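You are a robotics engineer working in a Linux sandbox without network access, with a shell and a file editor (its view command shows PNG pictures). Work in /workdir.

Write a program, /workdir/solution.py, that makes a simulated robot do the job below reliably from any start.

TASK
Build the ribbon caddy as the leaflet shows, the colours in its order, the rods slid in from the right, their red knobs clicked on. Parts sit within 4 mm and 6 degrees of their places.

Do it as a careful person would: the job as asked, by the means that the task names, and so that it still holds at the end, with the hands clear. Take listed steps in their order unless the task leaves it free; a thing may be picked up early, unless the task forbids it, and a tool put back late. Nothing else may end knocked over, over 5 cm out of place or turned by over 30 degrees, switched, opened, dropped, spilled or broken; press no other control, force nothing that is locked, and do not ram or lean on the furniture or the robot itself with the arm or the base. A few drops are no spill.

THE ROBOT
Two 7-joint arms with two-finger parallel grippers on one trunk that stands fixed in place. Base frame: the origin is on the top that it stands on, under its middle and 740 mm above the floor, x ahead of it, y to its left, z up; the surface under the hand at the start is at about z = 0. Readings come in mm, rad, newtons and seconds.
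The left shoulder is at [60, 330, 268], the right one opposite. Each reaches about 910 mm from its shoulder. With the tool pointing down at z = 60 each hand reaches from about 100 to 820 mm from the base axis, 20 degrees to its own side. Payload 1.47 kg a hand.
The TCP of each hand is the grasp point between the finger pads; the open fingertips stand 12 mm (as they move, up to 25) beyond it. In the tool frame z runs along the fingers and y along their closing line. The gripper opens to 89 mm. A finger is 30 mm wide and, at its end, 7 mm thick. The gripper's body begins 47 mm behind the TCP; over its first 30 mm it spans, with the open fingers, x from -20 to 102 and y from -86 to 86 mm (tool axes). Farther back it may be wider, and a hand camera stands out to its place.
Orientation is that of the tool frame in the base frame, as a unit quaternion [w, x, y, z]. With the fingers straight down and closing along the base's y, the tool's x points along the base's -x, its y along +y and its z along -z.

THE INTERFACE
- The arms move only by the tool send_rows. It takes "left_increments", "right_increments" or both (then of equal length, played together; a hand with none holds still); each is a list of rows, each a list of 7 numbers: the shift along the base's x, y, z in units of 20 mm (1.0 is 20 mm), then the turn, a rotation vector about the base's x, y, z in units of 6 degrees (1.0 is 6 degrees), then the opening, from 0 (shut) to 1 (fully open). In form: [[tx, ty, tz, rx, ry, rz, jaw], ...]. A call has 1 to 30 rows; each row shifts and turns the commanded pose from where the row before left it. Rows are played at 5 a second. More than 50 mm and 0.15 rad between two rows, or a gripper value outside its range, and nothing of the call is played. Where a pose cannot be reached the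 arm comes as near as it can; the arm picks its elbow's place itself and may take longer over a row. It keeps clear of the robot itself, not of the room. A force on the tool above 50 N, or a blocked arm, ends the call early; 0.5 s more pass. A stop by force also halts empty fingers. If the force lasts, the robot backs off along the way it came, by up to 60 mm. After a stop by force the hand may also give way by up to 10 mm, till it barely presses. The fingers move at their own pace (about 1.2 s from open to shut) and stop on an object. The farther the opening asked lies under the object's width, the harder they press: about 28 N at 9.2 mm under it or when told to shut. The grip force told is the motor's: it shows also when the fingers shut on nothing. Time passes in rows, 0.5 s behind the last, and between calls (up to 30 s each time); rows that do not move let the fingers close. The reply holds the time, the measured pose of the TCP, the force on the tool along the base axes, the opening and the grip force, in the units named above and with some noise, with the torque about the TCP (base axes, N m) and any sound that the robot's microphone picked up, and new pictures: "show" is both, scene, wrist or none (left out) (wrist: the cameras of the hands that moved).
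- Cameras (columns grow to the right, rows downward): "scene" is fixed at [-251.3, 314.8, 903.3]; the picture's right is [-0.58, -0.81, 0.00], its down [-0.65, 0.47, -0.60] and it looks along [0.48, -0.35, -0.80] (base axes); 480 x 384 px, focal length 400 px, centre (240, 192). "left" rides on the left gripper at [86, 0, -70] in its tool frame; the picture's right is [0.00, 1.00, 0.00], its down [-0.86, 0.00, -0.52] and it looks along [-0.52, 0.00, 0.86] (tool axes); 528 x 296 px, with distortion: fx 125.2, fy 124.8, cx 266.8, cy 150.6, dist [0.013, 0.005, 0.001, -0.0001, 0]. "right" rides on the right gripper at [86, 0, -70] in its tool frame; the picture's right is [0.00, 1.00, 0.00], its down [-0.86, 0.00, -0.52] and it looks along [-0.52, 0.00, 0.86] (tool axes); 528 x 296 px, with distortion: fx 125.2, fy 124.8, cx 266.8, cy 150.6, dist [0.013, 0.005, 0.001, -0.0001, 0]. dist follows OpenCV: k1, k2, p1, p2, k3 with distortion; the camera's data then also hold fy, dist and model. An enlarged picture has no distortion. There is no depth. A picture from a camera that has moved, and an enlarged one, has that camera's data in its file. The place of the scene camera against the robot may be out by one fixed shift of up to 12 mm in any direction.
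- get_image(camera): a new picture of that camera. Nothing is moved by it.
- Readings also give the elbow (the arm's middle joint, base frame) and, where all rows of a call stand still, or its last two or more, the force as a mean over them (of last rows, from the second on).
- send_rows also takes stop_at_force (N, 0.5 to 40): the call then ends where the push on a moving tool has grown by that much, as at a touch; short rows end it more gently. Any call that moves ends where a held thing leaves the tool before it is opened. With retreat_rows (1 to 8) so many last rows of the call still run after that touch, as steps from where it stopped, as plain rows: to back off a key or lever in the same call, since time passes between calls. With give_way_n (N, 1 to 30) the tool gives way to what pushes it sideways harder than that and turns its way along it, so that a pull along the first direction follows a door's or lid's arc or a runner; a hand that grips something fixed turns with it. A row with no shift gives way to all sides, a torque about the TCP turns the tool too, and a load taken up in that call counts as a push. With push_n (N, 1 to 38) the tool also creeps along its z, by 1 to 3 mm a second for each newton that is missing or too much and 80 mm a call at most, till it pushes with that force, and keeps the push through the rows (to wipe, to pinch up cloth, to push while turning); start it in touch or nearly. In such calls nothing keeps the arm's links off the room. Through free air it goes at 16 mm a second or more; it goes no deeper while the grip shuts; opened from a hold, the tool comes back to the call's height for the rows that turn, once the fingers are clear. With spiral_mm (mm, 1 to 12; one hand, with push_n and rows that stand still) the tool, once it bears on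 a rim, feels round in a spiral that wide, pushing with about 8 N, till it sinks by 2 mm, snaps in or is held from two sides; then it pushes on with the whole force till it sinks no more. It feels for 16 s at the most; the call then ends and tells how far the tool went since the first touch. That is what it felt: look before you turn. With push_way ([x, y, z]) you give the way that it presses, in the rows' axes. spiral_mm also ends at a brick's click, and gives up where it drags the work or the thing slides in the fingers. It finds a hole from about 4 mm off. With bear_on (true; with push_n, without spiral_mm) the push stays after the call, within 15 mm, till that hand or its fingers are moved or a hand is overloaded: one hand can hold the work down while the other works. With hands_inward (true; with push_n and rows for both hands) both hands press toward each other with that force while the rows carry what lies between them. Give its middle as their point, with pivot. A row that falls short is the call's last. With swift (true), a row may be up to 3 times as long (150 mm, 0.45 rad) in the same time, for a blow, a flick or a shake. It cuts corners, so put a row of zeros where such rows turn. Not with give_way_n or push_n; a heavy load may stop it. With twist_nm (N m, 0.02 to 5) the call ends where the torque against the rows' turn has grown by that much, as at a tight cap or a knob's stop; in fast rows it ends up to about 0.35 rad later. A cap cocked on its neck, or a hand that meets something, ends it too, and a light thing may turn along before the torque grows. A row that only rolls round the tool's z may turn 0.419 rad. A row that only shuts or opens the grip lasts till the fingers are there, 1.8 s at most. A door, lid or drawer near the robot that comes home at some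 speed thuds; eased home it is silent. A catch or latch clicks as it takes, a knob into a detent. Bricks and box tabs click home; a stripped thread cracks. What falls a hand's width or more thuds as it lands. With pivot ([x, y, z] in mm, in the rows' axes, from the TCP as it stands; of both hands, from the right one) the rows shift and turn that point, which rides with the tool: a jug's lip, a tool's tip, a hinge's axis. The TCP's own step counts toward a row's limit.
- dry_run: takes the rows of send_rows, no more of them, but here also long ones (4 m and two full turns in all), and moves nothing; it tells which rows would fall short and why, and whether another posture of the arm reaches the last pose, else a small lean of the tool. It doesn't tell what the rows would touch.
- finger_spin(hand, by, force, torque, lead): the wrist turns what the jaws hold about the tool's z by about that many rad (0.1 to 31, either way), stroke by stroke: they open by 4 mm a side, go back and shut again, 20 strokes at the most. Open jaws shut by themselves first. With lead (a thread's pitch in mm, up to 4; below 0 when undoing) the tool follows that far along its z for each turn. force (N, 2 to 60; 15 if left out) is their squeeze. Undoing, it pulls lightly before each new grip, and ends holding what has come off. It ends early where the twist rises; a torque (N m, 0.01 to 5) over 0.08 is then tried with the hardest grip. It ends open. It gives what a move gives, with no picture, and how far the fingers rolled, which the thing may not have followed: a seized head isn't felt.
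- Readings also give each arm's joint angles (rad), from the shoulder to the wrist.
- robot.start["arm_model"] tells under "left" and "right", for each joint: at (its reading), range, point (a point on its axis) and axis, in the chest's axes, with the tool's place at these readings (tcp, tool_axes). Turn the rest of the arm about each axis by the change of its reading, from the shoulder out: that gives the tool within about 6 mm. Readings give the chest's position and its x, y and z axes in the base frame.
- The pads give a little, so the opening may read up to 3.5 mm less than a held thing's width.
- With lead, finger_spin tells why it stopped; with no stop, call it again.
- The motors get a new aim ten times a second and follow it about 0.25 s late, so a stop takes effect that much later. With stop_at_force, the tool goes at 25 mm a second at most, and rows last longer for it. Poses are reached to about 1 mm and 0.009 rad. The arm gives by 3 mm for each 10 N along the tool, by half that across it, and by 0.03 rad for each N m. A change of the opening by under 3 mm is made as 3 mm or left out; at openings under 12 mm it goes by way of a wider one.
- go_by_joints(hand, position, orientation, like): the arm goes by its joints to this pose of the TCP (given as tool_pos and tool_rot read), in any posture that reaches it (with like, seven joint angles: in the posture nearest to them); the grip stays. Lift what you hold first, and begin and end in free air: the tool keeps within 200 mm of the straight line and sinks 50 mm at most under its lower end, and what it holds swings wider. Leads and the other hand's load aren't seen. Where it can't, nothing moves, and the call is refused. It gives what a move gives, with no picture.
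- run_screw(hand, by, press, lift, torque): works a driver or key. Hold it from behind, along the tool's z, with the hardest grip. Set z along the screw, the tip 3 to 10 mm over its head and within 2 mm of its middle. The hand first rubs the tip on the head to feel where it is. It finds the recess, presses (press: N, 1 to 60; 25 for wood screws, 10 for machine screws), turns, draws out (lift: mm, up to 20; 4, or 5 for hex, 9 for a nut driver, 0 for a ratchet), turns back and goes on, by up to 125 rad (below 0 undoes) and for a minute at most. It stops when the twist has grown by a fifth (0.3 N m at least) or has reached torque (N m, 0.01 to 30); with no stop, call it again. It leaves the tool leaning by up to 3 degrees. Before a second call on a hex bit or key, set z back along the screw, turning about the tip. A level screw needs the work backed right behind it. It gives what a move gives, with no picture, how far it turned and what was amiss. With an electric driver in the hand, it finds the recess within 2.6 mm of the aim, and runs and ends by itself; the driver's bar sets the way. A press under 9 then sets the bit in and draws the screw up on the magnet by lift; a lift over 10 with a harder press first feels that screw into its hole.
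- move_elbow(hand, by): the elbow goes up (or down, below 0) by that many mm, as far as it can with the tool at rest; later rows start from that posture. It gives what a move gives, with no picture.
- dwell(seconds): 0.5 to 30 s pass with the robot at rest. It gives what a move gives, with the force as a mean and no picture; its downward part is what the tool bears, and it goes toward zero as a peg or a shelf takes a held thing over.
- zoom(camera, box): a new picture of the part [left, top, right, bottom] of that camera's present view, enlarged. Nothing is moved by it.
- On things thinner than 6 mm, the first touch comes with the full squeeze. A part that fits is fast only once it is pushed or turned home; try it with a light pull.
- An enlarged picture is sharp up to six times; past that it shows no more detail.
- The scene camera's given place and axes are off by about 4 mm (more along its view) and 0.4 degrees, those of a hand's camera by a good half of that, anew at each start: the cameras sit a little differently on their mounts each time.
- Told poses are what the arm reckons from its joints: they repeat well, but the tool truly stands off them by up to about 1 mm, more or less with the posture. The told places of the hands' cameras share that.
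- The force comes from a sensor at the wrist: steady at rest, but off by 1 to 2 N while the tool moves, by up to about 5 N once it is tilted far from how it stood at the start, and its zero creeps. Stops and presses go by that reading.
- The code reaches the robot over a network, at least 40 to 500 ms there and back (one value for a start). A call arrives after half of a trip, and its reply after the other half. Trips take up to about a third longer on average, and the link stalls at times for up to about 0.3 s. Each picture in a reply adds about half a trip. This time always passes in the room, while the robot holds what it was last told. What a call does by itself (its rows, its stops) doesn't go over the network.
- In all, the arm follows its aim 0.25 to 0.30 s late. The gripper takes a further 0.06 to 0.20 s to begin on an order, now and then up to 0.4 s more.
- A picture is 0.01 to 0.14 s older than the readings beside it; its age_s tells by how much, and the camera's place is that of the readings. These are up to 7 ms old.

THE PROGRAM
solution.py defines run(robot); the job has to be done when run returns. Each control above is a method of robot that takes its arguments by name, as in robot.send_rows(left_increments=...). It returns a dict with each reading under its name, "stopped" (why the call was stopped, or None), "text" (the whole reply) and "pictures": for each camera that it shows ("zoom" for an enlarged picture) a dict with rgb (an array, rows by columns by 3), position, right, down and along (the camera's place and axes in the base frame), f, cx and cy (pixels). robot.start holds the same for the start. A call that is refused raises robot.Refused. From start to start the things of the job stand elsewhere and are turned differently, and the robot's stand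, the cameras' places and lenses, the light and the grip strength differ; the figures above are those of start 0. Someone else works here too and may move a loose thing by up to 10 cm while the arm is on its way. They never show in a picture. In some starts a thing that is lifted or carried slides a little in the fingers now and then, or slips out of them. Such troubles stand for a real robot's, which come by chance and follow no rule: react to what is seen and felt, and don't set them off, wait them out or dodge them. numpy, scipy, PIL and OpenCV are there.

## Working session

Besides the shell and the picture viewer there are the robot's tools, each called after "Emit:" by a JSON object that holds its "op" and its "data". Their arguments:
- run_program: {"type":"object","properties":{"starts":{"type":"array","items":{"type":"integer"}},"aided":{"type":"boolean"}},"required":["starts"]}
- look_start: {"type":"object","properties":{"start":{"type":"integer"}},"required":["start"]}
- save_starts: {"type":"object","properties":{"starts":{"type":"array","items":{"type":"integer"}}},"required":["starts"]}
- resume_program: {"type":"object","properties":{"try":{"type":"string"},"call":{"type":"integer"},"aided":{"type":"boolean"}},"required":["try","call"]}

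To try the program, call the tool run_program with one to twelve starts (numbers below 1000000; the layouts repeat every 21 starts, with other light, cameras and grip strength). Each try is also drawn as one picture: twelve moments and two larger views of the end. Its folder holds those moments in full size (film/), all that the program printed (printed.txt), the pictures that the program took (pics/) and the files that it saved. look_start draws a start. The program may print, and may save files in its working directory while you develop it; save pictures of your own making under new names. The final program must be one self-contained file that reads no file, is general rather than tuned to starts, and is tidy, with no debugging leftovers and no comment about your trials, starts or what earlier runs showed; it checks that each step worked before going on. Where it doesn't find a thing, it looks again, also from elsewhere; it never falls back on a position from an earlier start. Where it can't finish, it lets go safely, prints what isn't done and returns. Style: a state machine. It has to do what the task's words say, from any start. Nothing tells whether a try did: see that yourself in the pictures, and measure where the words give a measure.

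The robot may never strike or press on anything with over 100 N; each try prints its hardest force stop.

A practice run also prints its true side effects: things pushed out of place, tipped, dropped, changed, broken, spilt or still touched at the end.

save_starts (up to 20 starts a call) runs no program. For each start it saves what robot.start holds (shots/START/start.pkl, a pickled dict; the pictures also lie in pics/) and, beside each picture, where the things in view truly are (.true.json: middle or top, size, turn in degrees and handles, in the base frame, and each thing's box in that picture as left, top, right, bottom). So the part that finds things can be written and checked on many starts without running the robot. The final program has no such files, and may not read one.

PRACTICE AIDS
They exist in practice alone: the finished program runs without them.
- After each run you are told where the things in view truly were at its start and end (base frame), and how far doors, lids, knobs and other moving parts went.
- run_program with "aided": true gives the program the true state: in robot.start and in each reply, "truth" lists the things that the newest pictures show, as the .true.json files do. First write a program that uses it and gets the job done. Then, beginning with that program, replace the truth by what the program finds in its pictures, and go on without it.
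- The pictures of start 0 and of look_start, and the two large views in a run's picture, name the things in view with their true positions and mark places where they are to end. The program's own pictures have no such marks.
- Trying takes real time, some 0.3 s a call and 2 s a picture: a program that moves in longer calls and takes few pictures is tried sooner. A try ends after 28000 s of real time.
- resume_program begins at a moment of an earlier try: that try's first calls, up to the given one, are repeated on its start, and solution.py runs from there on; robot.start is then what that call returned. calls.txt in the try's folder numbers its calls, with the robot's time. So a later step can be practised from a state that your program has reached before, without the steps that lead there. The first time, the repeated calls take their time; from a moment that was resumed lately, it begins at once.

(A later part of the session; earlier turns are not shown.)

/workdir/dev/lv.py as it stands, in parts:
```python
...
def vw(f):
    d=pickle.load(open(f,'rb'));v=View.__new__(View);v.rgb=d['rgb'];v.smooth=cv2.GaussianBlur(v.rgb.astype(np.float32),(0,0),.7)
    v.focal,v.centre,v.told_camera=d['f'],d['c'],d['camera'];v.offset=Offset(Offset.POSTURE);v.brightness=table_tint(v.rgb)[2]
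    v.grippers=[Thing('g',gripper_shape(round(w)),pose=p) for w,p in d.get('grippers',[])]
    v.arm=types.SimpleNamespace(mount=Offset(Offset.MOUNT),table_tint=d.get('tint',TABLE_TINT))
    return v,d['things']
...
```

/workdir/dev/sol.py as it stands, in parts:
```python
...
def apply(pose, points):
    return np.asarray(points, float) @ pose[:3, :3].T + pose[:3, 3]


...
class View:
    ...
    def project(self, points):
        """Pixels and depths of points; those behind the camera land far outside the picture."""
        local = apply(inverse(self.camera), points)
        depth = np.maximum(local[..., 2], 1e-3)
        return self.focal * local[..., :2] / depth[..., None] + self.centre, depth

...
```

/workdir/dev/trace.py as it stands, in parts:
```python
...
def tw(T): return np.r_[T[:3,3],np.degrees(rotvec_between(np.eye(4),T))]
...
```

```bash
cd /workdir && grep -h -B2 -A8 "reel has slid" runs/04[4-9]*/log.txt runs/050*/log.txt | grep -v "stops so far" | grep "measure\|slid\|PLAN" | cut -c1-230 | head -50; nproc
```

```text
   measure base 0.98 [-0.1  -0.24 -0.43 -0.04 -0.2  -0.04] part 0.76 fill 0.98 [-0.1   0.08  0.09 -0.    0.04  0.08] rel [-76.52  44.16  78.23] lean [-0.4  0.1] d [27, 28]
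  !! ALIGN the blue reel has slid in the fingers
   measure base 0.98 [ 0.36  0.4   0.34 -0.01  0.02 -0.11] part 0.84 fill 0.89 [0.1  0.33 0.35 0.01 0.07 0.01] rel [-75.81  43.25 100.  ] lean [-0.3  0.1] d [30, 31]
  !! ALIGN the blue reel has slid in the fingers
   measure base 0.98 [-0.11  0.1   0.01  0.    0.03 -0.07] part 0.88 fill 0.89 [ 0.01 -0.02 -0.01  0.01  0.04  0.04] rel [-76.27  38.81  89.2 ] lean [-0.3 -0. ] d [33, 34]
   measure base 0.97 [-0.04 -0.19  0.58 -0.1  -0.12 -0.01] part 1.00 fill 0.95 [ 0.07  0.2   0.06  0.   -0.02 -0.03] rel [-38.29 -40.19  92.67] lean [ 1.1 -0.1] d [78, 79]
  !! ALIGN the orange reel has slid in the fingers
   measure base 0.98 [-0.24  0.06 -0.11  0.01  0.03  0.02] part 0.93 fill 0.95 [-0.01 -0.03 -0.   -0.   -0.02 -0.  ] rel [-37.76 -38.95  88.17] lean [ 1.4 -0. ] d [81, 82]
   measure base 0.97 [-0.3   0.05 -0.53 -0.06 -0.19 -0.02] part 0.70 fill 0.94 [ 0.    0.09  0.13  0.01 -0.   -0.01] rel [-77.53  43.09  87.64] lean [ 0.2 -0.1] d [25, 26]
  !! ALIGN the blue reel has slid in the fingers
   measure base 0.97 [ 0.22  0.22  0.16  0.02 -0.02  0.  ] part 0.78 fill 0.96 [-0.05 -0.18 -0.07  0.01  0.04  0.02] rel [-76.32  40.87  85.86] lean [ 0.2 -0.2] d [28, 29]
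   measure base 0.91 [ 0.59  0.3   0.31  0.    0.05 -0.04] part 0.98 fill 0.99 [ 0.03 -0.13 -0.14 -0.   -0.    0.01] rel [ 0.42 44.48 86.84] lean [-0.  -0.1] d [44, 45]
  !! ALIGN the pink reel has slid in the fingers
   measure base 0.93 [ 0.14  0.3   0.07 -0.01  0.01 -0.01] part 1.00 fill 0.96 [-0.01 -0.03 -0.03 -0.    0.    0.02] rel [-0.06 39.38 87.79] lean [-0.1 -0.1] d [47, 48]
   measure base 0.88 [-0.17 -0.17  0.18  0.07  0.05  0.01] part 0.77 fill 0.90 [ 0.09 -0.05 -0.02  0.01  0.01  0.01] rel [ 38.17 -49.53  81.38] lean [-0.3 -0.3] d [95, 96]
  !! ALIGN the green reel has slid in the fingers
   slide search cpu 2 [-0.25  6.43  0.03  0.   -0.    0.09]
   measure base 0.91 [-0.38  0.53 -0.59 -0.05 -0.03  0.1 ] part 0.68 fill 0.98 [-0.02  0.18 -0.13  0.01 -0.   -0.02] rel [ 38.78 -46.1   88.69] lean [-0.1 -0.3] d [98, 99]
  !! ALIGN the green reel has slid in the fingers
   measure base 0.93 [ 0.1  -0.04 -0.    0.01 -0.    0.01] part 0.59 fill 0.98 [-0.    1.4   1.01  0.    0.02 -0.  ] rel [ 38.18 -39.34  88.75] lean [-0.  -0.2] d [101, 102]
   measure base 0.96 [ 0.21 -0.01  0.15  0.1  -0.04  0.08] part 0.96 fill 0.99 [ 0.03  0.09  0.03  0.   -0.07  0.08] rel [-80.39  38.04  92.2 ] lean [ 0.6 -0.5] d [25, 26]
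  !! ALIGN the blue reel has slid in the fingers
   measure base 0.97 [ 0.32  0.4  -0.31 -0.02  0.    0.13] part 1.00 fill 0.98 [-0.01  0.04 -0.    0.   -0.02  0.02] rel [-76.42  38.89  89.35] lean [ 0.8 -0.5] d [28, 29]
   measure base 1.00 [-0.08 -0.    0.06 -0.01 -0.01  0.  ] part 0.95 fill 0.99 [ 0.1   0.04  0.09  0.    0.02 -0.05] rel [-5.95 38.03 92.88] lean [ 0.6 -0.2] d [44, 45]
  !! ALIGN the pink reel has slid in the fingers
   measure base 1.00 [-0.06 -0.17 -0.23 -0.02 -0.03  0.11] part 1.00 fill 0.99 [ 0.    0.02 -0.   -0.    0.03 -0.04] rel [ 0.13 38.83 89.  ] lean [ 0.5 -0.1] d [47, 48]
   measure base 0.95 [ 0.34 -0.01  0.06 -0.03 -0.04  0.12] part 1.00 fill 0.95 [-0.13  0.36 -0.1  -0.   -0.03  0.03] rel [ 41.85 -40.64  89.88] lean [ 0.2 -0.3] d [95, 96]
  !! ALIGN the green reel has slid in the fingers
   measure base 0.97 [ 0.1  -0.14 -0.19  0.01 -0.    0.07] part 1.00 fill 0.96 [-0.01  0.01 -0.01 -0.   -0.04  0.02] rel [ 38.44 -39.15  89.27] lean [ 0.3 -0.3] d [98, 99]
   measure base 0.90 [-0.1   0.05  0.02  0.03  0.13 -0.04] part 0.65 fill 0.96 [-0.01 -0.35 -0.15  0.    0.   -0.02] rel [75.79 32.31 80.5 ] lean [ 0.2 -0.5] d [59, 60]
  !! ALIGN the black reel has slid in the fingers
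  PLAN black reel [332. 224.  27.] -> black reel [ 334. -196.   51.] right grip 0 slant 0/0 [ 1.11  0.72  0.    1.57 -0.    0.84 -2.03] [ 0.45 -0.21  0.    2.83  0.    0.52 -1.11]
   measure base 0.97 [-0.62  0.23 -0.07  0.04 -0.04  0.02] part 0.97 fill 0.98 [-0.07  0.02 -0.08  0.    0.06  0.01] rel [ 1.97 37.87 85.5 ] lean [0. 0.] d [50, 51]
  !! ALIGN the pink reel has slid in the fingers
   measure base 0.98 [-0.09 -0.12 -0.17 -0.03  0.02 -0.01] part 1.00 fill 0.98 [-0.2  -0.04 -0.35  0.    0.04  0.12] rel [-0.02 39.34 89.87] lean [0. 0.] d [53, 54]
2
```

```bash
cd /workdir && (time (for g in 0,1,2,3,4 5,6,7,8,9 10,11,12,13,14 15,16,17,18,19; do OMP_NUM_THREADS=1 python3 dev/plan_all.py $g > /tmp/pa_$g.txt 2>&1 & done; wait)) 2>&1 | grep real; cat /tmp/pa_*,*.txt | sort -n | uniq > /tmp/pa_before.txt; cut -c1-330 /tmp/pa_before.txt
```

```text
Still running in the background as job /tmp/bash_jobs.1000/d2e25bc647c5 (pid 12716).
```

```bash
cd /workdir && cat src/65_eyes.py; grep -v "stops so far" runs/050_start94/log.txt | grep -n -A60 "DROP knob" | grep -i "knob\|^[0-9]*-\[" | cut -c1-230
```

```text
# ---------------------------------------------------------------------------
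# Looking: the survey of the table, the search for parts and close measurements
# ---------------------------------------------------------------------------

def around(azimuths, ranges):
    """Places for a camera relative to what it looks at, each with a cost: azimuths come with theirs."""
    return [(cost + (out + up) / 10, apply(turn(Z, azimuth), (out, 0, up)))
            for azimuth, cost in azimuths for out, up in ranges]


def nearby(pose, step):
    """The pose, and those a step away from it on all sides."""
    return [shift(x, y) @ pose for x in (0, step, -step) for y in (0, step, -step)]


class Eyes:
    """Takes the hands' cameras to where they see best, and tells from their pictures where the parts are."""

    SURE, LIKELY, DOUBTFUL = 0.6, 0.4, 0.15
    STATIONS = ((230, 570), (400, 440), (290, 310), (190, 170), (400, 130), (240, 20))

    def __init__(self, room):
        self.room, self.views, self.surveys = room, [], 0
        self.low, self.high = np.array([-70.0, -860]), np.array([760.0, 860])
        upright = turn(Y, -90)
        self.screens = [Thing("post", POST, pose=upright)]
        self.screens += [Thing("column", COLUMN, pose=shift(*arm.kinematics.shoulder[:2]) @ upright)
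                         for arm in room.arms]

    def in_sight(self):
        """What may hide a part."""
        return self.screens + [thing for thing in self.room.known() if thing.colour]

    def chart(self, views, point=None, size=0.0):
        if point is None:
            return Chart(views, self.low, self.high, self.screens)
        return Chart(views, np.maximum(point[:2] - size, self.low), np.minimum(point[:2] + size, self.high),
                     self.screens)

    def go_and_see(self, points, places, watcher=None, then=()):
        """Take a free hand to the cheapest of the places from which it sees the points; gives that arm.

        A watcher keeps clear of the postures in then, which the other arm is about to take.
        """
        room, point, options = self.room, np.mean(points, axis=0), []
        for arm in [watcher] if watcher else [arm for arm in room.arms if not arm.load]:
            blinds = self.screens + [arm.other.gripper()]
            for cost, offset in places:
                if any(blind.hit(point + offset, np.array(points)).min() < 0.85 for blind in blinds):
                    continue
                for yaw in range(0, 360, 30):
                    tool = tool_down(*(point + offset), heading(offset) + yaw) @ shift(-place(arm.told_mount))
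                    middle, *ends = arm.pixels([point, *points], tool) / arm.picture_size - 0.5
                    to_fingers = unit(-offset) @ unit(place(tool) - point - offset)
                    if np.abs(middle).max() < 0.36 and middle[1] < 0.05 and np.abs(ends).max() < 0.44:
                        options.append((cost + 150 * max(to_fingers - 0.6, 0) + 100 * max(-0.2 - middle[1], 0)
                                        + (distance(tool, arm.pose) + angle_between(tool, arm.pose)) / 40, arm, tool))
        for _, arm, tool in sorted(options, key=lambda option: option[0]):
            joints = next(arm.kinematics.postures(tool), None) if room.gap(moved_balls(
                tool, hand_balls(arm.width))) > room.TRAVEL_GAP else None
            others = [arm.other.joints, *then] if watcher else [arm.other.parked]
            if joints is None or min(room.own_slack(arm, joints, arm.width),
                                     *(room.mutual_slack(arm, joints, other) for other in others)) < 5:
                continue
            if not watcher or room.route(arm, joints):
                room.travel(arm, joints)
                arm.rest()
                return arm
        raise Setback("no hand can get to a place to look from")

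    def survey(self):
        """Picture the whole table from above, each hand its own side, and each time from other places."""
        room, self.views = self.room, []
        aside = apply(turn(Z, 110 * self.surveys), (35 * (self.surveys > 0), 0, 0))[:2]
        self.surveys += 1
        for arm in room.arms:
            out = arm.outward
            for x, y in [(360, 690), *np.add(self.STATIONS, aside)]:
                postures = room.reach(arm, [tool_down(x, out * (y - 86), 370, out * 90)], arm.width)
                if postures and (not arm.load or room.route(arm, postures[0])):
                    room.travel(arm, postures[0])
                    arm.rest()
                    self.views.append(arm.look([(x, out * (y + 125), 0), (x, out * (y - 350), 0)], 1.0))
                    self.views[-1].grippers += [Thing("load", load.shape, pose=load.pose) for load in room.loads()]
            inner = [table_tint(view.rgb)[:2] for view in self.views
                     if view.arm is arm and abs(view.camera[1, 3]) < 450]
            arm.table_tint = np.median(inner, axis=0) if inner else arm.table_tint

    def find_furniture(self):
        """Find the table's ends and the leaflet, to keep both the search and the hands off them."""
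        chart = self.chart(self.views)
        table = chart.layer(0, "table") > 0.4
        xs, ys = chart.grid[table.mean(1) > 0.15, 0, 0], chart.grid[0, table.mean(0) > 0.25, 1]
        if not len(xs) or not len(ys):
            raise Setback("the table was not recognised")
        self.low, self.high = np.array([xs.min(), ys.min()]), np.array([xs.max() - 100, ys.max()])
        self.room.furniture = [Thing("beyond the table", BEYOND_TABLE, pose=shift(0, y))
                               for y in (ys.min() - 470, ys.max() + 430)]
        self.room.furniture.append(Thing("wall", WALL, pose=shift(xs.max() - 10, 0)))
        paper = (chart.layer(8, "cream") > 0.4) & (chart.grid[..., 0] > 420)
        paper &= (chart.grid[..., 1] > ys.min() + 100) & (chart.grid[..., 1] < ys.max() - 100)
        labels, count = ndimage.label(ndimage.binary_closing(ndimage.binary_opening(paper, iterations=2), iterations=4))
        if count:
            cells = chart.grid[labels == 1 + np.bincount(labels.ravel())[1:].argmax()]
            front = cells[cells[:, 0] < cells[:, 0].min() + 50]
            pose = shift(front[:, 0].min(), (front[:, 1].min() + front[:, 1].max()) / 2)
            self.screens.append(Thing("leaflet", LEAFLET, pose=pose))
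            self.room.furniture.append(self.screens[-1])

    def calibrate(self, base):
        """Learn how the cameras sit on their mounts, by turning each above the base."""
        room, views = self.room, []
        for arm in room.arms[::-1]:
            azimuth = heading(base.middle() - arm.kinematics.shoulder)
            for yaw in (135, 45, -45, -135):
                postures = room.reach(arm, [tool_down(*base.middle()[:2], 230, azimuth + arm.outward * yaw)], arm.width)
                if postures:
                    room.travel(arm, postures[0])
                    arm.rest()
                    views.append(arm.look(base.corners(), 1.08))
        mounts = [arm.mount for arm in room.arms]
        if fit({base: level_doubt(base, across=0)}, views, self.in_sight(), 8, mounts)[base] < 0.8:
            for mount in mounts:
                mount.pose = np.eye(4)
            raise Lost(base, "was not where it had been seen")

    def read_label(self, base):
        """Make the base's front the long side that bears the red label."""
        for half in sorted(HALF_TURNS, key=lambda half: (base.pose @ half)[0, 1]):
            pose = base.pose @ half
            front = heading(-pose[:3, 1])
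            azimuths = [(front + off, abs(off)) for off in range(-60, 61, 20)]
            places = around(azimuths, ((150, 200), (90, 200), (200, 260)))
            try:
                arm = self.go_and_see(apply(pose, [(0, -95, 14)]), places)
            except Setback:
                continue
            label = apply(pose, block(np.linspace(-20, 20, 15), (-95,), np.linspace(10.5, 17.5, 5)))
            view = arm.look(label, 2.0)
            if view.likeness(sample(view.smooth, view.project(label)[0][None]), "label").mean() > 0.3:
                base.pose = pose
                return
        raise Lost(base, "shows no label")

    def close_views(self, point, size, earlier=()):
        """The earlier views and two more, each from another side, of what lies within this size of a point."""
        views = list(earlier)
        for _ in range(2):
            taken = [heading(place(view.camera) - point) for view in views]
            azimuths = [(azimuth, -min((abs(wrap(azimuth - side)) / 3 for side in taken), default=0))
                        for azimuth in range(0, 360, 30)]
            arm = self.go_and_see([point], around(azimuths, ((130, 220), (60, 300), (200, 300))))
            views.append(arm.look([point + apply(turn(Z, angle), size * X) for angle in range(0, 360, 30)], 1.0))
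        return views

    def watch(self, plan, tool, unlike=()):
        """Take the free hand to where it sees from the side what the plan's hand will lead in at this pose.

        It looks from another direction than the views in unlike did. Gives its arm.
        """
        leading = apply(tool @ plan.part.in_hand, plan.part.kind.leading)
        azimuths = [(heading(tool[:3, 1]) + off, abs(abs(wrap(off, 180)) - 20)) for off in range(0, 360, 20)]
        taken = [unit(place(view.camera) - leading.mean(0)) for view in unlike]
        places = [(cost + sum(250 * max(unit(offset) @ way - 0.4, 0) for way in taken), offset)
                  for cost, offset in around(azimuths, ((170, 140), (150, 190), (230, 180), (300, 240)))]
        return self.go_and_see(leading, places, plan.arm.other, plan.put_postures)

    @staticmethod
    def pictures(arm, part, base, with_detail):
        """A picture of part and base together, and if asked a closer one of where the part will go in first."""
        whole = arm.look(np.vstack([part.corners(), base.corners()]), 1.05)
        if not with_detail:
            return [whole]
        detail = apply(part.pose, part.kind.leading) + block((-30, 30), (-30, 30), (-30, 30))
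        return [whole, arm.look(detail, 1.0, whole.offset)]

    def is_still_there(self, part, chart):
        """Whether the survey shows the part where it is believed to be."""
        if part.seat:
            surface = [view.surface(part, self.in_sight()) for view in chart.nearest_views(part.middle())]
            return sum(map(len, surface)) < 30 or np.concatenate(surface).mean() > self.DOUBTFUL
        enough = self.LIKELY if part.kind is BASES else self.SURE
        return part.pose is not None and chart.merit(part, self.in_sight(), 5) >= enough

    def places_in_holders(self, stance):
        """Poses in this stance in the known holders of its sort, and in those that may adjoin them in a row."""
        return [(holder.pose @ shift(2 * step * holder.shape.high * X), stance)
                for holder in self.room.known() if holder.shape is stance.holder for step in (-1, 0, 1)]

    def leads(self, part, chart, last_pose):
        """Where the part may be, best first: each a merit, a pose and a stance. Only as laid out is it ever sure."""
        stances, others = part.kind.stances, self.in_sight()
        hints = self.places_in_holders(stances[0])
        if not part.grip:
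            yield from (lead for lead in chart.find(part, stances[:1], 2, others, hints) if lead[0] > self.DOUBTFUL)
        leads = chart.find(part, stances, 2, others, hints)
        leads += [] if last_pose is None else [(self.LIKELY, last_pose, stances[-1])]
        for merit, pose, stance in sorted(leads, key=lambda lead: -lead[0]):
            if merit > self.DOUBTFUL:
                yield self.DOUBTFUL, pose, stance

    def look_closely(self, part, pose, stance):
        """Follow a lead: gives the merit, the pose and the stance, if any, that close views bear out best."""
        point, size, views = np.r_[apply(pose, part.shape.middle)[:2], 30], part.shape.radius + 80, []
        hints = [(guess, stance) for guess in nearby(pose, 12) if abs(pose[2, 3] - stance.pose[2, 3]) < 3]
        for _ in range(2):
            views = self.close_views(point, size, views)
            chart = self.chart(views, point, size)
            level = max(chart.find(part, part.kind.stances, 1, self.in_sight(), hints), default=(0, None, None))
            if level[0] > 0.75:
                return level
        merit, pose = chart.find_askew(part, pose, point, self.in_sight())
        return (merit - 0.1, pose, None) if merit - 0.1 > level[0] else level

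    def find(self, part, chart, last_pose=None):
        """Find the part in the survey, looking more closely at doubtful places; tells whether it was found."""
        for merit, pose, stance in self.leads(part, chart, last_pose):
            if merit < self.SURE:
                merit, pose, stance = self.look_closely(part, pose, stance)
            if merit >= self.LIKELY:
                part.pose = pose
                if stance and stance.holder and not part.grip:
                    part.holder.pose = pose
                return True
        return False

    def confirm(self, part, arm, reach):
        """Fit a part that should rest in this hand's view, within twice the reach of where it is believed to be.

        Where little of its outline shows, its colour has to do. Gives the view.
        """
        view = arm.look(part.corners(), 1.25)
        others = self.in_sight() + [thing for thing in self.room.known() if thing.shape is TRAY]
        if len(view.surface(part, others)) < 10:
            return view
        share, filled = 1.0, fill(part, [view], others)
        if len(view.outline(part, others)[0]) > 20:
            guesses = nearby(part.pose, 2 * reach)
            share, filled = best_fit(part, level_doubt(part, reach), guesses, [view], others, reach)
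        if share < (0.55 if part.is_long() else 0.4) or filled < 0.3:
            raise Lost(part, "is not where it had been seen")
        return view

    def tell_ends(self, knob, view):
        """Make sure that a knob does not lie end for end; only a close view shows which end has the bevel."""
        found = []
        for guess in (knob.pose, knob.pose @ shift(2 * KNOB.middle) @ turn(Z, 180)):
            knob.pose = guess
            fit({knob: level_doubt(knob, 3)}, [view], self.in_sight(), 3)
            found.append((Match(view, knob, self.in_sight(), 1.5).closeness(), knob.pose))
        if found[1][0] > found[0][0] + 0.06:
            raise Setback("the knob lies the other way round")
        knob.pose = found[0][1]

    def follow_slide(self, arm, views):
        """Fit the arm's load roughly; it may have slid or turned between the pads."""
        part = arm.load
        guesses = [arm.pose @ shift(along, 0, down) @ turn(Y, angle) @ part.in_hand
                   for angle in ((0, 9, -9) if part.is_long() else (0,))
                   for along in (0, 9, -9) for down in (0, 9, 18, -9)]
        best_fit(part, slide_doubt(part, 6.0), guesses, views, self.in_sight(), 7)

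    def measure(self, part, base, doubt, views):
        """Fit the part and the base in the same pictures, so that the errors of the arms drop out.

        Tells whether the part was seen.
        """
        offsets = list(dict.fromkeys(view.offset for view in views))[1:]
        base.pose = flat_pose(*place(base.pose)[:2], heading(base.pose[:3, 0]))
        shares = fit({base: level_doubt(base, 2.0, 0.7, 0.15), part: doubt}, views, self.in_sight(), 5.0, offsets)
        return min(shares.values()) > 0.55 and fill(part, views, self.in_sight()) > 0.25


354:  DROP knob
355-  !! GRASP the knob slipped out of the fingers
356-[733 1183s] RECOVER
357-[733 1183s] SURVEY
358-[778 1234s] FIND_PARTS
359-   find knob 14 0.93 [ 302. -257.   11.] s2
360-   find knob 2 0.74 [ 303. -257.   11.] s0
361-   find knob 4 0.85 [ 302. -257.   10.] s2
363-[790 1267s] CHOOSE
364-  PLAN knob [ 249. -366.   12.] -> back knob [314. 174.  53.] left grip 7 slant 45/45 [ 1.09  0.98  0.    1.39 -1.69 -0.33  1.35] [-0.02 -0.14  0.    2.88  1.18  0.87  0.54]
365-[790 1267s] APPROACH
366-   confirm knob 1.00 fill 0.97 [ 0.01  0.43  0.63 -1.91  0.    0.  ] d 135
367-   confirm knob 1.00 fill 1.00 [ 0.02 -0.09  0.29 -0.   -0.    0.  ] d 136
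368-[799 1289s] GRASP
370-   confirm knob 1.00 fill 0.99 [ 0.01  0.    0.01  0.   -0.   -0.  ] d 137
371-[804 1298s] CARRY
373-[811 1312s] ALIGN
377-[821 1322s] FIT_KNOB
381-[836 1353s] CLICK_KNOB
385-[856 1391s] VERIFY
388-[858 1391s] CHOOSE
389-  !! CHOOSE the knob cannot be gripped as it lies
390-[858 1391s] RECOVER
391-[858 1391s] SURVEY
392-[904 1446s] FIND_PARTS
393-   find knob 14 0.92 [ 303. -257.   11.] s2
394-   find knob 2 0.73 [ 302. -257.   11.] s2
395-   find knob 4 0.86 [ 302. -257.   10.] s2
397-[916 1477s] CHOOSE
398-  !! CHOOSE the knob cannot be gripped as it lies
399-[916 1477s] RECOVER
400-[916 1477s] SURVEY
401-[961 1535s] FIND_PARTS
402-   find knob 14 0.91 [ 302. -258.   11.] s2
403-   find knob 2 0.80 [ 302. -257.   12.] s0
405-[967 1560s] CHOOSE
407-  PLAN knob [ 302. -257.   12.] -> front knob [236. 174.  53.] left grip 2 slant 30/64 [ 1.12  0.63  0.    1.92 -0.97  0.12 -1.99] [-0.27  0.12  0.    2.84  0.95  1.22 -2.39]
408-[967 1560s] APPROACH
409-   confirm knob 0.91 fill 0.93 [ 0.04  0.04  0.56 -1.29  0.   -0.  ] d 145
410-   confirm knob 0.97 fill 0.93 [ 0.07  0.17 -0.03  0.09 -0.   -0.  ] d 146
411-[973 1580s] GRASP
413-   confirm knob 1.00 fill 0.92 [-0.17 -0.14  0.76 -0.04 -0.   -0.  ] d 147
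414-[978 1589s] CARRY
```

```bash
cd /workdir && cat src/45_find.py; cat dev/lv.py dev/ld.py
```

```text
# ---------------------------------------------------------------------------
# Finding things on the table
# ---------------------------------------------------------------------------

def plane_doubt(normal, within_plane, across, tilt, turns=True):
    """The doubt, along and about a thing's axes, if it can only slide and turn in the plane with this normal."""
    along = np.outer(normal, normal)
    flat = np.eye(3) - along
    twist = within_plane if turns else tilt
    return block_diag(within_plane ** 2 * flat + across ** 2 * along, tilt ** 2 * flat + twist ** 2 * along)


def slide_doubt(part, spread):
    return plane_doubt(part.in_hand[1, :3], spread, 0.5, 0.5, part.is_long())


def level_doubt(thing, within_plane=6.0, across=0.5, tilt=0.0):
    return plane_doubt(thing.pose[2, :3], within_plane, across, tilt)


class Chart:
    """A map of part of the table as from above, merged from several views."""

    CELL = 2.0

    def __init__(self, views, low, high, screens=()):
        """The screens are things that hide the table and are left out of the map."""
        self.views = views
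        self.grid = np.mgrid[low[0]:high[0]:self.CELL, low[1]:high[1]:self.CELL, 0:1][..., 0].transpose(1, 2, 0)
        self.open = [view.open_pixels(screens) for view in views]

    def layer(self, height, *colours):
        """How much each cell looks like one of the colours in all the views, were it at this height."""
        points = self.grid + height * Z
        total, weights = np.zeros(points.shape[:2]), np.full(points.shape[:2], 1e-4)
        for view, open_pixels in zip(self.views, self.open):
            pixels = np.clip(view.project(points)[0], -10, 2000).astype(np.float32)
            weight = cv2.remap(open_pixels, pixels, None, cv2.INTER_NEAREST)
            weight = weight * unit(points - place(view.camera))[..., 2] ** 4
            total += weight * sample(view.colour_map(*colours), pixels)
            weights += weight
        return (total / weights).astype(np.float32) ** 2

    def spots(self, thing, stance, count, others):
        """The poses, best first, where a slice through the thing in this stance has its colour or its contents'."""
        shape, height, centred = thing.shape, stance.height, stance.centred(thing.shape)
        whole = thing.with_contents(others)
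        layer = self.layer(height, *{piece.colour for piece in whole})
        for other in others:
            if other.colour and other not in whole:
                corners = (other.corners() - self.grid[0, 0])[:, 1::-1] / self.CELL
                cv2.fillConvexPoly(layer, cv2.convexHull(corners.round().astype(np.int32)), 0)
        half = int(shape.radius / self.CELL) + 8
        cells = np.mgrid[-half:half + 1, -half:half + 1, 0:1][..., 0].transpose(1, 2, 0) * self.CELL + height * Z
        inside = shape.holds(apply(inverse(centred), cells))
        away = ndimage.distance_transform_edt(~inside) * self.CELL
        ring = (away > 3) & (away < 13)
        stencil = (inside / inside.sum() - 0.7 * ring / ring.sum()).astype(np.float32)
        best, best_yaw = np.zeros_like(layer), np.zeros_like(layer)
        for yaw in np.arange(0, 180, np.clip(300 / shape.radius, 2.5, 15)):
            turned = cv2.warpAffine(stencil, cv2.getRotationMatrix2D((half, half), yaw, 1), stencil.shape)
            score = cv2.filter2D(layer, -1, turned, borderType=cv2.BORDER_CONSTANT)
            best_yaw[score > best] = yaw
            best = np.maximum(best, score)
        spots = []
        yaws = (0, 180) if shape.radius > 50 else (0, 40, -40, 90, 180)
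        while len(spots) < len(yaws) * count and best.max() > 0.15:
            cell = np.unravel_index(best.argmax(), best.shape)
            level = flat_pose(*self.grid[cell][:2], best_yaw[cell])
            spots += [level @ turn(Z, yaw) @ centred for yaw in yaws]
            extent = np.abs(cells[inside][:, :2]).max(0) + 8
            best[(np.abs(apply(inverse(level), self.grid)[..., :2]) < extent).all(-1)] = 0
        return spots

    def nearest_views(self, point):
        showing = [view for view in self.views if view.shows(view.project(point)[0])]
        return sorted(showing, key=lambda view: np.linalg.norm(place(view.camera) - point))[:3]

    def merit(self, thing, others, reach):
        """Fit the thing on its level, and tell from 0 to about 1 how well the pictures bear it out.

        It counts for more in line with another of its sort, as in a tray: a shadow may look like a black reel.
        """
        views = self.nearest_views(thing.middle())
        if not views:
            return 0.0
        merit = fit({thing: level_doubt(thing)}, views, others, reach)[thing] * fill(thing, views, others)
        in_line = any(np.linalg.norm(place(inverse(other.pose) @ thing.pose)[1:]) < 4
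                      for other in others if other.shape is thing.shape and other is not thing)
        return merit * (1.3 if in_line else 1.0)

    def find(self, thing, stances, count, others, hints=()):
        """Up to count places where the thing may be, best first: each a merit, a pose and a stance."""
        found, distinct, before, rivals = [], [], thing.pose, [other for other in others if other is not thing]
        guesses = [(pose, stance) for stance in stances for pose in self.spots(thing, stance, count + 2, others)]
        for pose, stance in [*hints, *guesses]:
            thing.pose = pose
            if not thing.overlaps(rivals):
                found.append((self.merit(thing, others, 8), thing.pose, stance))
        thing.pose = before
        for merit, pose, stance in sorted(found, key=lambda entry: -entry[0]):
            rival = Thing(thing.name, thing.shape, pose=pose)
            if not rival.overlaps(rivals):
                distinct.append((merit, pose, stance))
                rivals.append(rival)
        return distinct[:count]

    def find_askew(self, thing, hint, point, others):
        """The merit and the pose of the thing if it lies anyhow near the point, as on top of something else.

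        A swarm of poses is bred towards those that put the thing where all the views show its colour. It has to do
        clearly better than the pose that is given as a hint.
        """
        chance, shape, count, before = np.random.default_rng(0), thing.shape, 4000, thing.pose
        skin = 0.9 * (shape.balls[::1 + len(shape.balls) // 60, :3] - shape.middle)
        likes = [cv2.GaussianBlur(view.colour_map(thing.colour), (0, 0), 1.5) for view in self.views]
        middles, turns = np.tile(point, (count, 1)), Rotation.from_quat(chance.normal(size=(count, 4)))
        for spread in np.geomspace(25, 1.5, 10):
            middles = middles + chance.normal(0, spread, (count, 3))
            turns = Rotation.from_rotvec(chance.normal(0, spread / shape.radius, (count, 3))) * turns
            points = middles[:, None] + skin @ turns.inv().as_matrix()
            score = np.mean([sample(like, view.project(points)[0]) for view, like in zip(self.views, likes)], (0, 2))
            parents = np.repeat(np.argsort(-score - np.minimum(points[..., 2].min(1), 0) / 20), 20)[:count]
            middles, turns = middles[parents], turns[parents]
        found, rivals = [], [other for other in others if other is not thing]
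        for guess in [hint, *(shift(middles[k]) @ spin(turns[k].as_rotvec()) @ shift(-shape.middle)
                              for k in range(0, count, count // 10))]:
            thing.pose = guess
            share = fit({thing: np.diag(np.square([6, 6, 6, 14, 14, 14]))}, self.views, others, 8)[thing]
            found.append((share * fill(thing, self.views, others) * (not thing.overlaps(rivals, 0.3)), thing.pose))
        thing.pose = before
        return max(found, key=lambda entry: entry[0] + 0.1 * (entry is found[0]))


exec(open('/workdir/dev/ld.py').read())
import types
def vw(f):
    d=pickle.load(open(f,'rb'));v=View.__new__(View);v.rgb=d['rgb'];v.smooth=cv2.GaussianBlur(v.rgb.astype(np.float32),(0,0),.7)
    v.focal,v.centre,v.told_camera=d['f'],d['c'],d['camera'];v.offset=Offset(Offset.POSTURE);v.brightness=table_tint(v.rgb)[2]
    v.grippers=[Thing('g',gripper_shape(round(w)),pose=p) for w,p in d.get('grippers',[])]
    v.arm=types.SimpleNamespace(mount=Offset(Offset.MOUNT),table_tint=d.get('tint',TABLE_TINT))
    return v,d['things']
def over(view,things,others,k=2):
    im=cv2.resize(view.rgb[...,::-1],None,fx=k,fy=k,interpolation=cv2.INTER_CUBIC)
    for t in things:
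        P,px,n,sc=view.outline(t,[o for o in others if o is not t])
        if not len(P): continue
        out=view.edges(px,n,np.maximum(2/sc,2),t.edge_colour)
        for p,o,s in zip(px,out,sc):
            c=(255,0,255) if np.isnan(o) else (0,255,0) if abs(o*s)<0.3+0.5*s else (0,0,255)
            cv2.circle(im,tuple(np.round(((p+.5)*k-.5)*16).astype(int)),18,c,-1,cv2.LINE_AA,4)
    return im
import sys,os,runpy,pickle,glob
os.makedirs('/tmp/ld',exist_ok=True);_c=os.getcwd();os.chdir('/tmp/ld')
exec(open('/workdir/dev/sol.py').read());exec(open('/workdir/dev/trace.py').read());os.chdir(_c);LOG=sys.stdout
def ld(f): return restore(f,None)[0]
```

```bash
cd /workdir && cat /tmp/pa_*,*.txt | sort -n | uniq | cut -c1-330; ls runs/050_start94/s*858*; cat dev/ed.py
```

```text
0 hitches[0] r2/0/0 [ 305. -140.] -83 (140s) r0/0/0 r2/15/15 r11/15/0(6s) r0/0/0 l0/15/0 r0/0/0 r11/15/0(8s) l0/0/0 l0/0/0 l0/0/0 l0/15/0 l0/0/0 r0/0/0+(0,0) r0/0/0+(0,0) r9/0/0>l2/30/61(69s) r2/30/30>l7/45/45(52s) r1/0/0 l0/0/0 288s
1 hitches[0] r3/0/0 [315.  20.] -90 (119s) r1/15/15 r2/15/15 l11/0/0(5s) l0/0/0 r11/45/0(25s) l0/0/0 l0/15/0 l0/0/0 l11/45/0(29s) l0/0/0 l11/30/0(17s) l0/0/0 r2/0/0+(0,0) r2/0/15+(0,0) l7/45/45(6s) l6/60/33(7s) l1/0/0 l1/0/0 222s
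5 hitches[0] l3/0/0 [295.  50.] -90 (64s) r0/0/0 r2/15/15 r0/15/0 l0/0/0 l1/15/15 l0/0/0 r0/15/0 l0/0/0 l2/21/15(7s) l0/0/0 l0/15/0 l0/0/0 r0/0/0+(0,0) r0/0/15+(0,0) l2/30/61(7s) l7/45/47(8s) l16/0/0 l1/0/0 101s
6 hitches[0] l2/0/0 [225. -60.] -83 (104s) l0/0/0 r2/15/15 r0/15/0 l0/0/0 r0/15/0 l0/0/0 r0/15/0 l11/0/0 r0/15/0 l0/0/0 r0/15/0 l2/15/15 r2/0/0+(0,0) r2/0/15+(15,0) l7/45/52(12s) r3/0/0>l6/60/33(68s) r0/0/0 l0/0/0 210s
10 hitches[0] l3/0/0 [275.  70.] -90 (75s) r0/0/0 r0/0/0 l2/21/15(10s) l0/0/0 l1/15/15 l0/0/0 r0/15/0 l0/0/0 l2/21/15{a9}(12s) l0/0/0 l0/15/0 l0/0/0 r0/0/0+(0,0) r0/0/15+(0,0) l7/45/45(8s) l6/60/30(14s) l0/0/0 l1/0/0 130s
11 hitches[0] r3/0/0 [225.  10.] -90 (70s) l0/0/0 l2/15/15 l1/15/15 l0/0/0 l1/15/15 l0/0/0 r0/15/0 l0/0/0 l0/15/0 l0/0/0 l0/15/0 l0/0/0 r0/0/15+(0,0) r5/15/33+(15,0)(11s) l7/45/47(13s) l6/60/33 l1/0/0 l4/15/15{b5}(7s) 128s
12 hitches[0] r1/0/0 [285. -10.] -90 (104s) l0/0/0 l0/0/0 r0/15/0 l0/0/0 r0/15/0 l0/0/0 r0/15/0 l0/0/0 r0/15/0 l0/0/0 r0/15/0 l0/0/0 r2/0/0+(0,0) r2/0/15+(15,0) l7/45/45(8s) r3/0/0>l2/30/60(59s) l1/0/0 l1/0/0 188s
15 hitches[0] l0/0/0 [345.  60.] -90 (114s) r1/15/15 r2/15/15 l2/21/15(12s) l0/0/0 l2/21/15(9s) l0/0/0 l1/15/15 l0/0/0 l11/30/0(14s) l0/0/0 l1/15/15 l0/0/0 r0/0/0+(0,0) r0/0/0+(0,0) l2/30/61(5s) r9/0/0>l7/45/45(58s) l0/0/0 l1/0/0 229s
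16 hitches[0] l0/0/0 [295. 100.] -97 (60s) l0/0/0 l0/0/0 l0/15/0 l0/0/0 l0/0/0 l0/0/0 l0/15/0 l0/0/0 l0/0/0 l0/0/0 l0/0/0 l0/0/0 r2/0/0+(0,0) r2/0/15+(0,0) l7/45/45(12s) l7/45/45(12s) l3/0/0 l1/0/0 98s
17 hitches[0] [ 286. -133.] -94 (141s) r0/0/0 r0/0/0 r0/15/0 r0/0/0 r1/21/15(8s) l0/0/0 r0/15/0 l0/0/0 r0/15/0 l0/0/0 l1/21/15(16s) l1/15/15 r2/0/0+(0,0) r2/0/15+(15,0) r3/0/0>l6/60/30(49s) r3/0/0>l6/60/30(33s) r0/0/0 l0/0/0 260s
runs/050_start94/s0858_CHOOSE.pkl
runs/050_start94/s0858_RECOVER.pkl
import glob
def sub(old,new,f=None):
    fs=[g for g in ([f] if f else glob.glob('/workdir/src/*.py')) if old in open(g).read()]
    assert len(fs)==1 and open(fs[0]).read().count(old)==1,('NOT UNIQUE/FOUND',fs,old[:80])
    s=open(fs[0]).read();open(fs[0],'w').write(s.replace(old,new))
def between_(a,b,new,f=None):
    """replace from marker a up to (not including) marker b"""
    fs=[g for g in ([f] if f else glob.glob('/workdir/src/*.py')) if a in open(g).read()]
    assert len(fs)==1 and open(fs[0]).read().count(a)==1,('NOT UNIQUE/FOUND',fs,a)
    s=open(fs[0]).read();i=s.index(a);j=s.index(b,i+1) if b else len(s);open(fs[0],'w').write(s[:i]+new+s[j:])
```

```bash
cd /workdir && kill -- -$(cat /tmp/bash_jobs.1000/d2e25bc647c5/pid); cat > /tmp/t.py <<'E'
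exec(open('/workdir/dev/lv.py').read())
ims=[]
for n in (57,58):
    v,th=vw('runs/050_start94/d%03d.pkl'%n);P=th[0][2]
    print(tw(P))
    im=cv2.resize(v.rgb[...,::-1],None,fx=3,fy=3,interpolation=cv2.INTER_CUBIC)
    im=np.clip((im/255.)**0.6*255,0,255).astype(np.uint8)
    for y,z,c in ((27,-17.5,(0,0,255)),(21,-11.5,(0,255,0)),(27,-27,(255,0,0))):
        for s in (-1,1):
            px=v.project(apply(P,[(x,s*y,z) for x in np.arange(-60,60,2.)]))[0]
            for p in px: cv2.circle(im,tuple(np.round((p+.5)*3-.5).astype(int).tolist()),1,c,-1)
    ims.append(im[:500])
cv2.imwrite('/tmp/m.png',np.vstack(ims))
E
python3 /tmp/t.py
```

```text
[213.73 293.51  31.18  -0.    -0.   -74.65]
[213.36 293.57  31.49  -0.     0.   -74.81]
```

View /tmp/m.png

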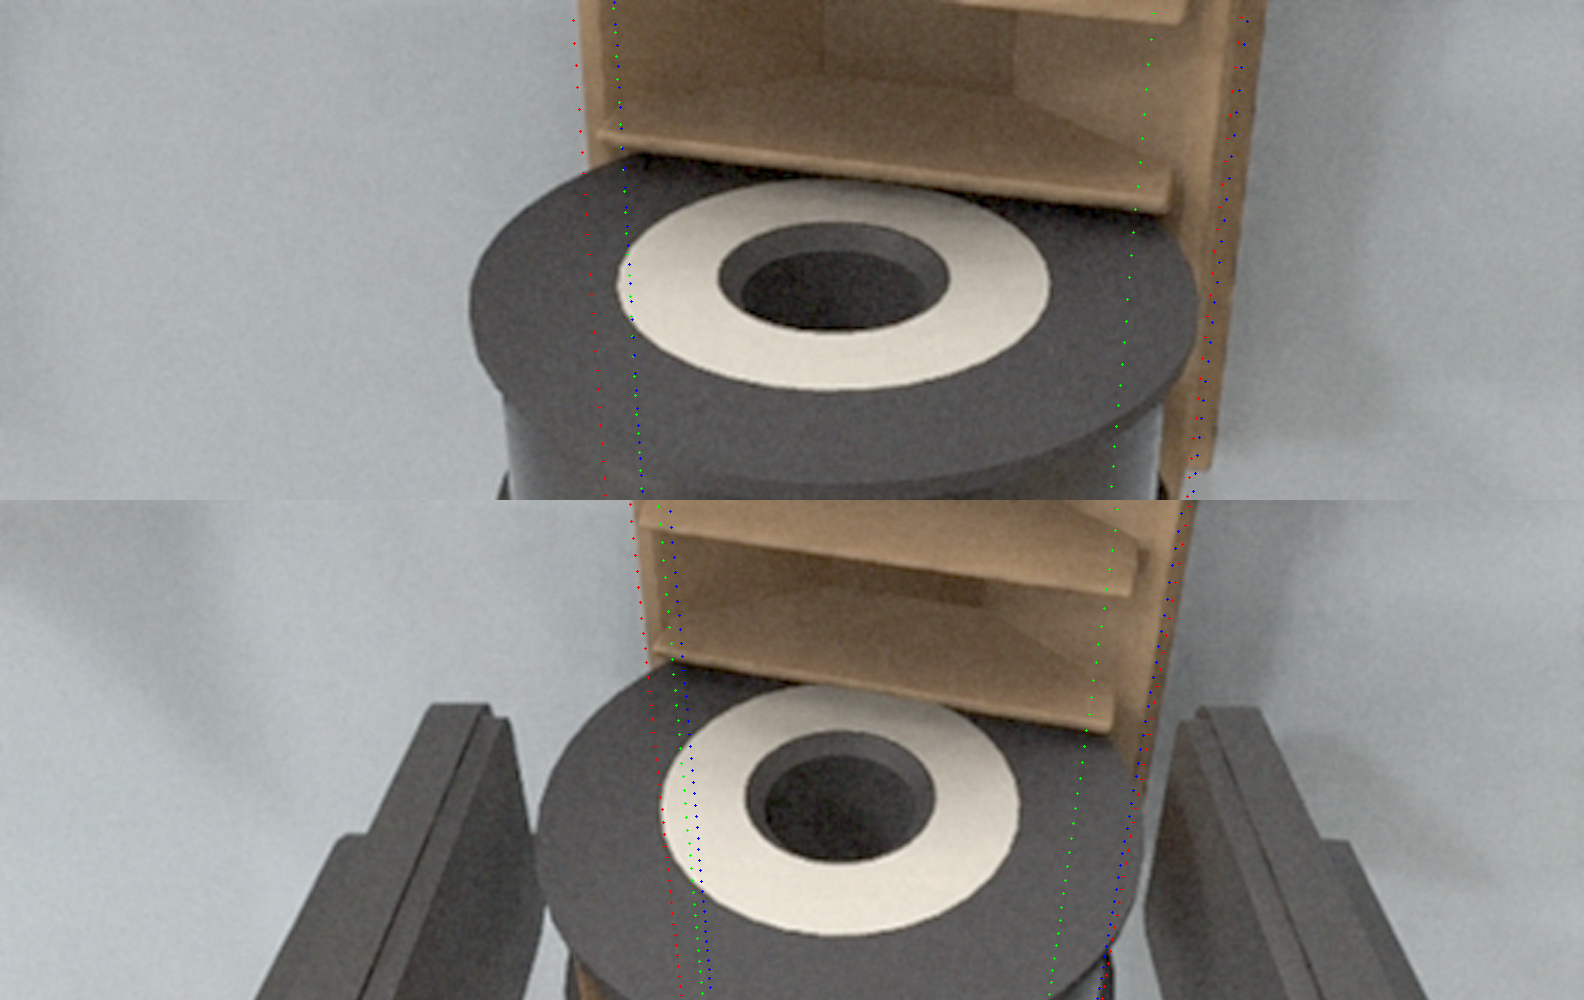

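```bash
cd /workdir && sed -n 80,200p dev/trace.py; ls dev; ls runs/050_start94/s03[0-4]*
```

```text
    def persistent_id(s,o):
        if isinstance(o,Spy): return 'robot'
        if isinstance(o,(Kind,Shape)) or (isinstance(o,type) and G.get(o.__name__) is o and o is not Rotation):
            for k,v in G.items():
                if v is o: return k
        if isinstance(o,Grip):
            for k,v in G.items():
                if isinstance(v,Kind) and o in v.grips: return '%s.grips[%d]'%(k,v.grips.index(o))
        if isinstance(o,State): return 'State.'+o.name
def restore(f,robot):
    class U(pickle.Unpickler):
        def persistent_load(s,p): return robot if p=='robot' else eval(p,G)
    r=U(open(f,'rb')).load()
    for t in r[0].room.things:
        if isinstance(t,Part) and not hasattr(t,'lean'): t.lean=Offset(Offset.LEAN)
    return r
def run(robot):
    robot=Spy(robot)
    if robot.start['time_s']>1:
        job,state,CALLS[0]=min((restore('/workdir/runs/'+f,robot) for f in CFG['resume'].split()),key=lambda r:sum(np.abs(a.joints-robot.start[a.side+'_joint angles']).sum() for a in r[0].room.arms))
        for a in job.room.arms: a._read(robot.start)
        CALLS[0]=CFG.get('call',CALLS[0])
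    else:
        job,state=Job(robot),State.SURVEY
        if CFG.get('seats'): job.seats=[job.seats[i] for i in CFG['seats']]
    if 'hook' in G: hook(job,robot)
    n0=len(job.open_seats())
    while state is not State.DONE:
        if state.name in CFG.get('dump',('CHOOSE','FIND_PARTS','RECOVER','CLICK_KNOB','PUSH_ROD','ALIGN')):
            v=job.eyes.views
            if state.name not in('FIND_PARTS','RECOVER'): job.eyes.views=[]
            try: P(open('s%04d_%s.pkl'%(CALLS[0],state.name),'wb')).dump((job,state,CALLS[0]))
            except Exception as e: log('nodump',e)
            job.eyes.views=v
        if state.name==CFG.get('stop') or n0-len(job.open_seats())>=CFG.get('more',99): break
        t0=time.process_time();log('[%d %.0fs] %s'%(CALLS[0],LAST.get('t',0),state.name));sb=job.setback
        new=job.step(state)
        if job.setback is not sb: log('  !!',state.name,job.setback)
        if time.process_time()-t0>5: log('   cpu %.0f'%(time.process_time()-t0))
        p=job.plan
        if new is State.APPROACH:
            log('  PLAN',p.part.name,p.part.middle().round(),'->',getattr(p.goal,'name','spot'),place(p.goal.pose).round(),p.arm.side,'grip',p.part.kind.grips.index(p.grip),'slant %.0f/%.0f'%(slant(p.grasp()),slant(p.goal.pose@p.last_turn@p.grip.pose)),p.pick_postures[-1],p.put_postures[-1])
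        if state in (State.VERIFY,State.REVIEW) and p and LAST.get('truth') and p.part.pose is not None:
            t=min(LAST['truth'],key=lambda t:np.linalg.norm(t['centre']-p.part.middle()));log('   truth',t['name'],t['centre']-p.part.middle(),t['yaw'],t['tilt'])
        if state is State.FIND_PARTS and not os.path.exists('layout.pkl'): pickle.dump(((job.eyes.low[1]+job.eyes.high[1])/2,[(t.kind.name,t.colour,t.pose) for t in [job.base]+job.parts]),open('layout.pkl','wb'))
        state=new
    log('END',CALLS[0],LAST.get('t'),'missing',[s.name for s in job.open_seats()])

_li=Lost.__init__
Lost.__init__=lambda s,p,*h: _li(s,p,*h) if h else Setback.__init__(s,p)

_oi=OutOfReach.__init__
OutOfReach.__init__=lambda s,a: Setback.__init__(s,a) if isinstance(a,str) else _oi(s,a)
cfg.txt
collect.py
colstat.py
common.py
confstat.py
e1.py
e2.py
ed.py
fake.py
hand0.py
kin0.py
layouts
ld.py
lib0.py
lowstat.py
lv.py
meas.py
off.py
plan_all.py
replay.py
rv.py
slidemc.py
sol.py
trace.py
vw.py
x1.py
x2.py
x20.py
x3.py
x4.py
x5.py
x6.py
xdrop.py
runs/050_start94/s0307_ALIGN.pkl
runs/050_start94/s0320_CHOOSE.pkl
runs/050_start94/s0335_ALIGN.pkl
runs/050_start94/s0348_CHOOSE.pkl
```

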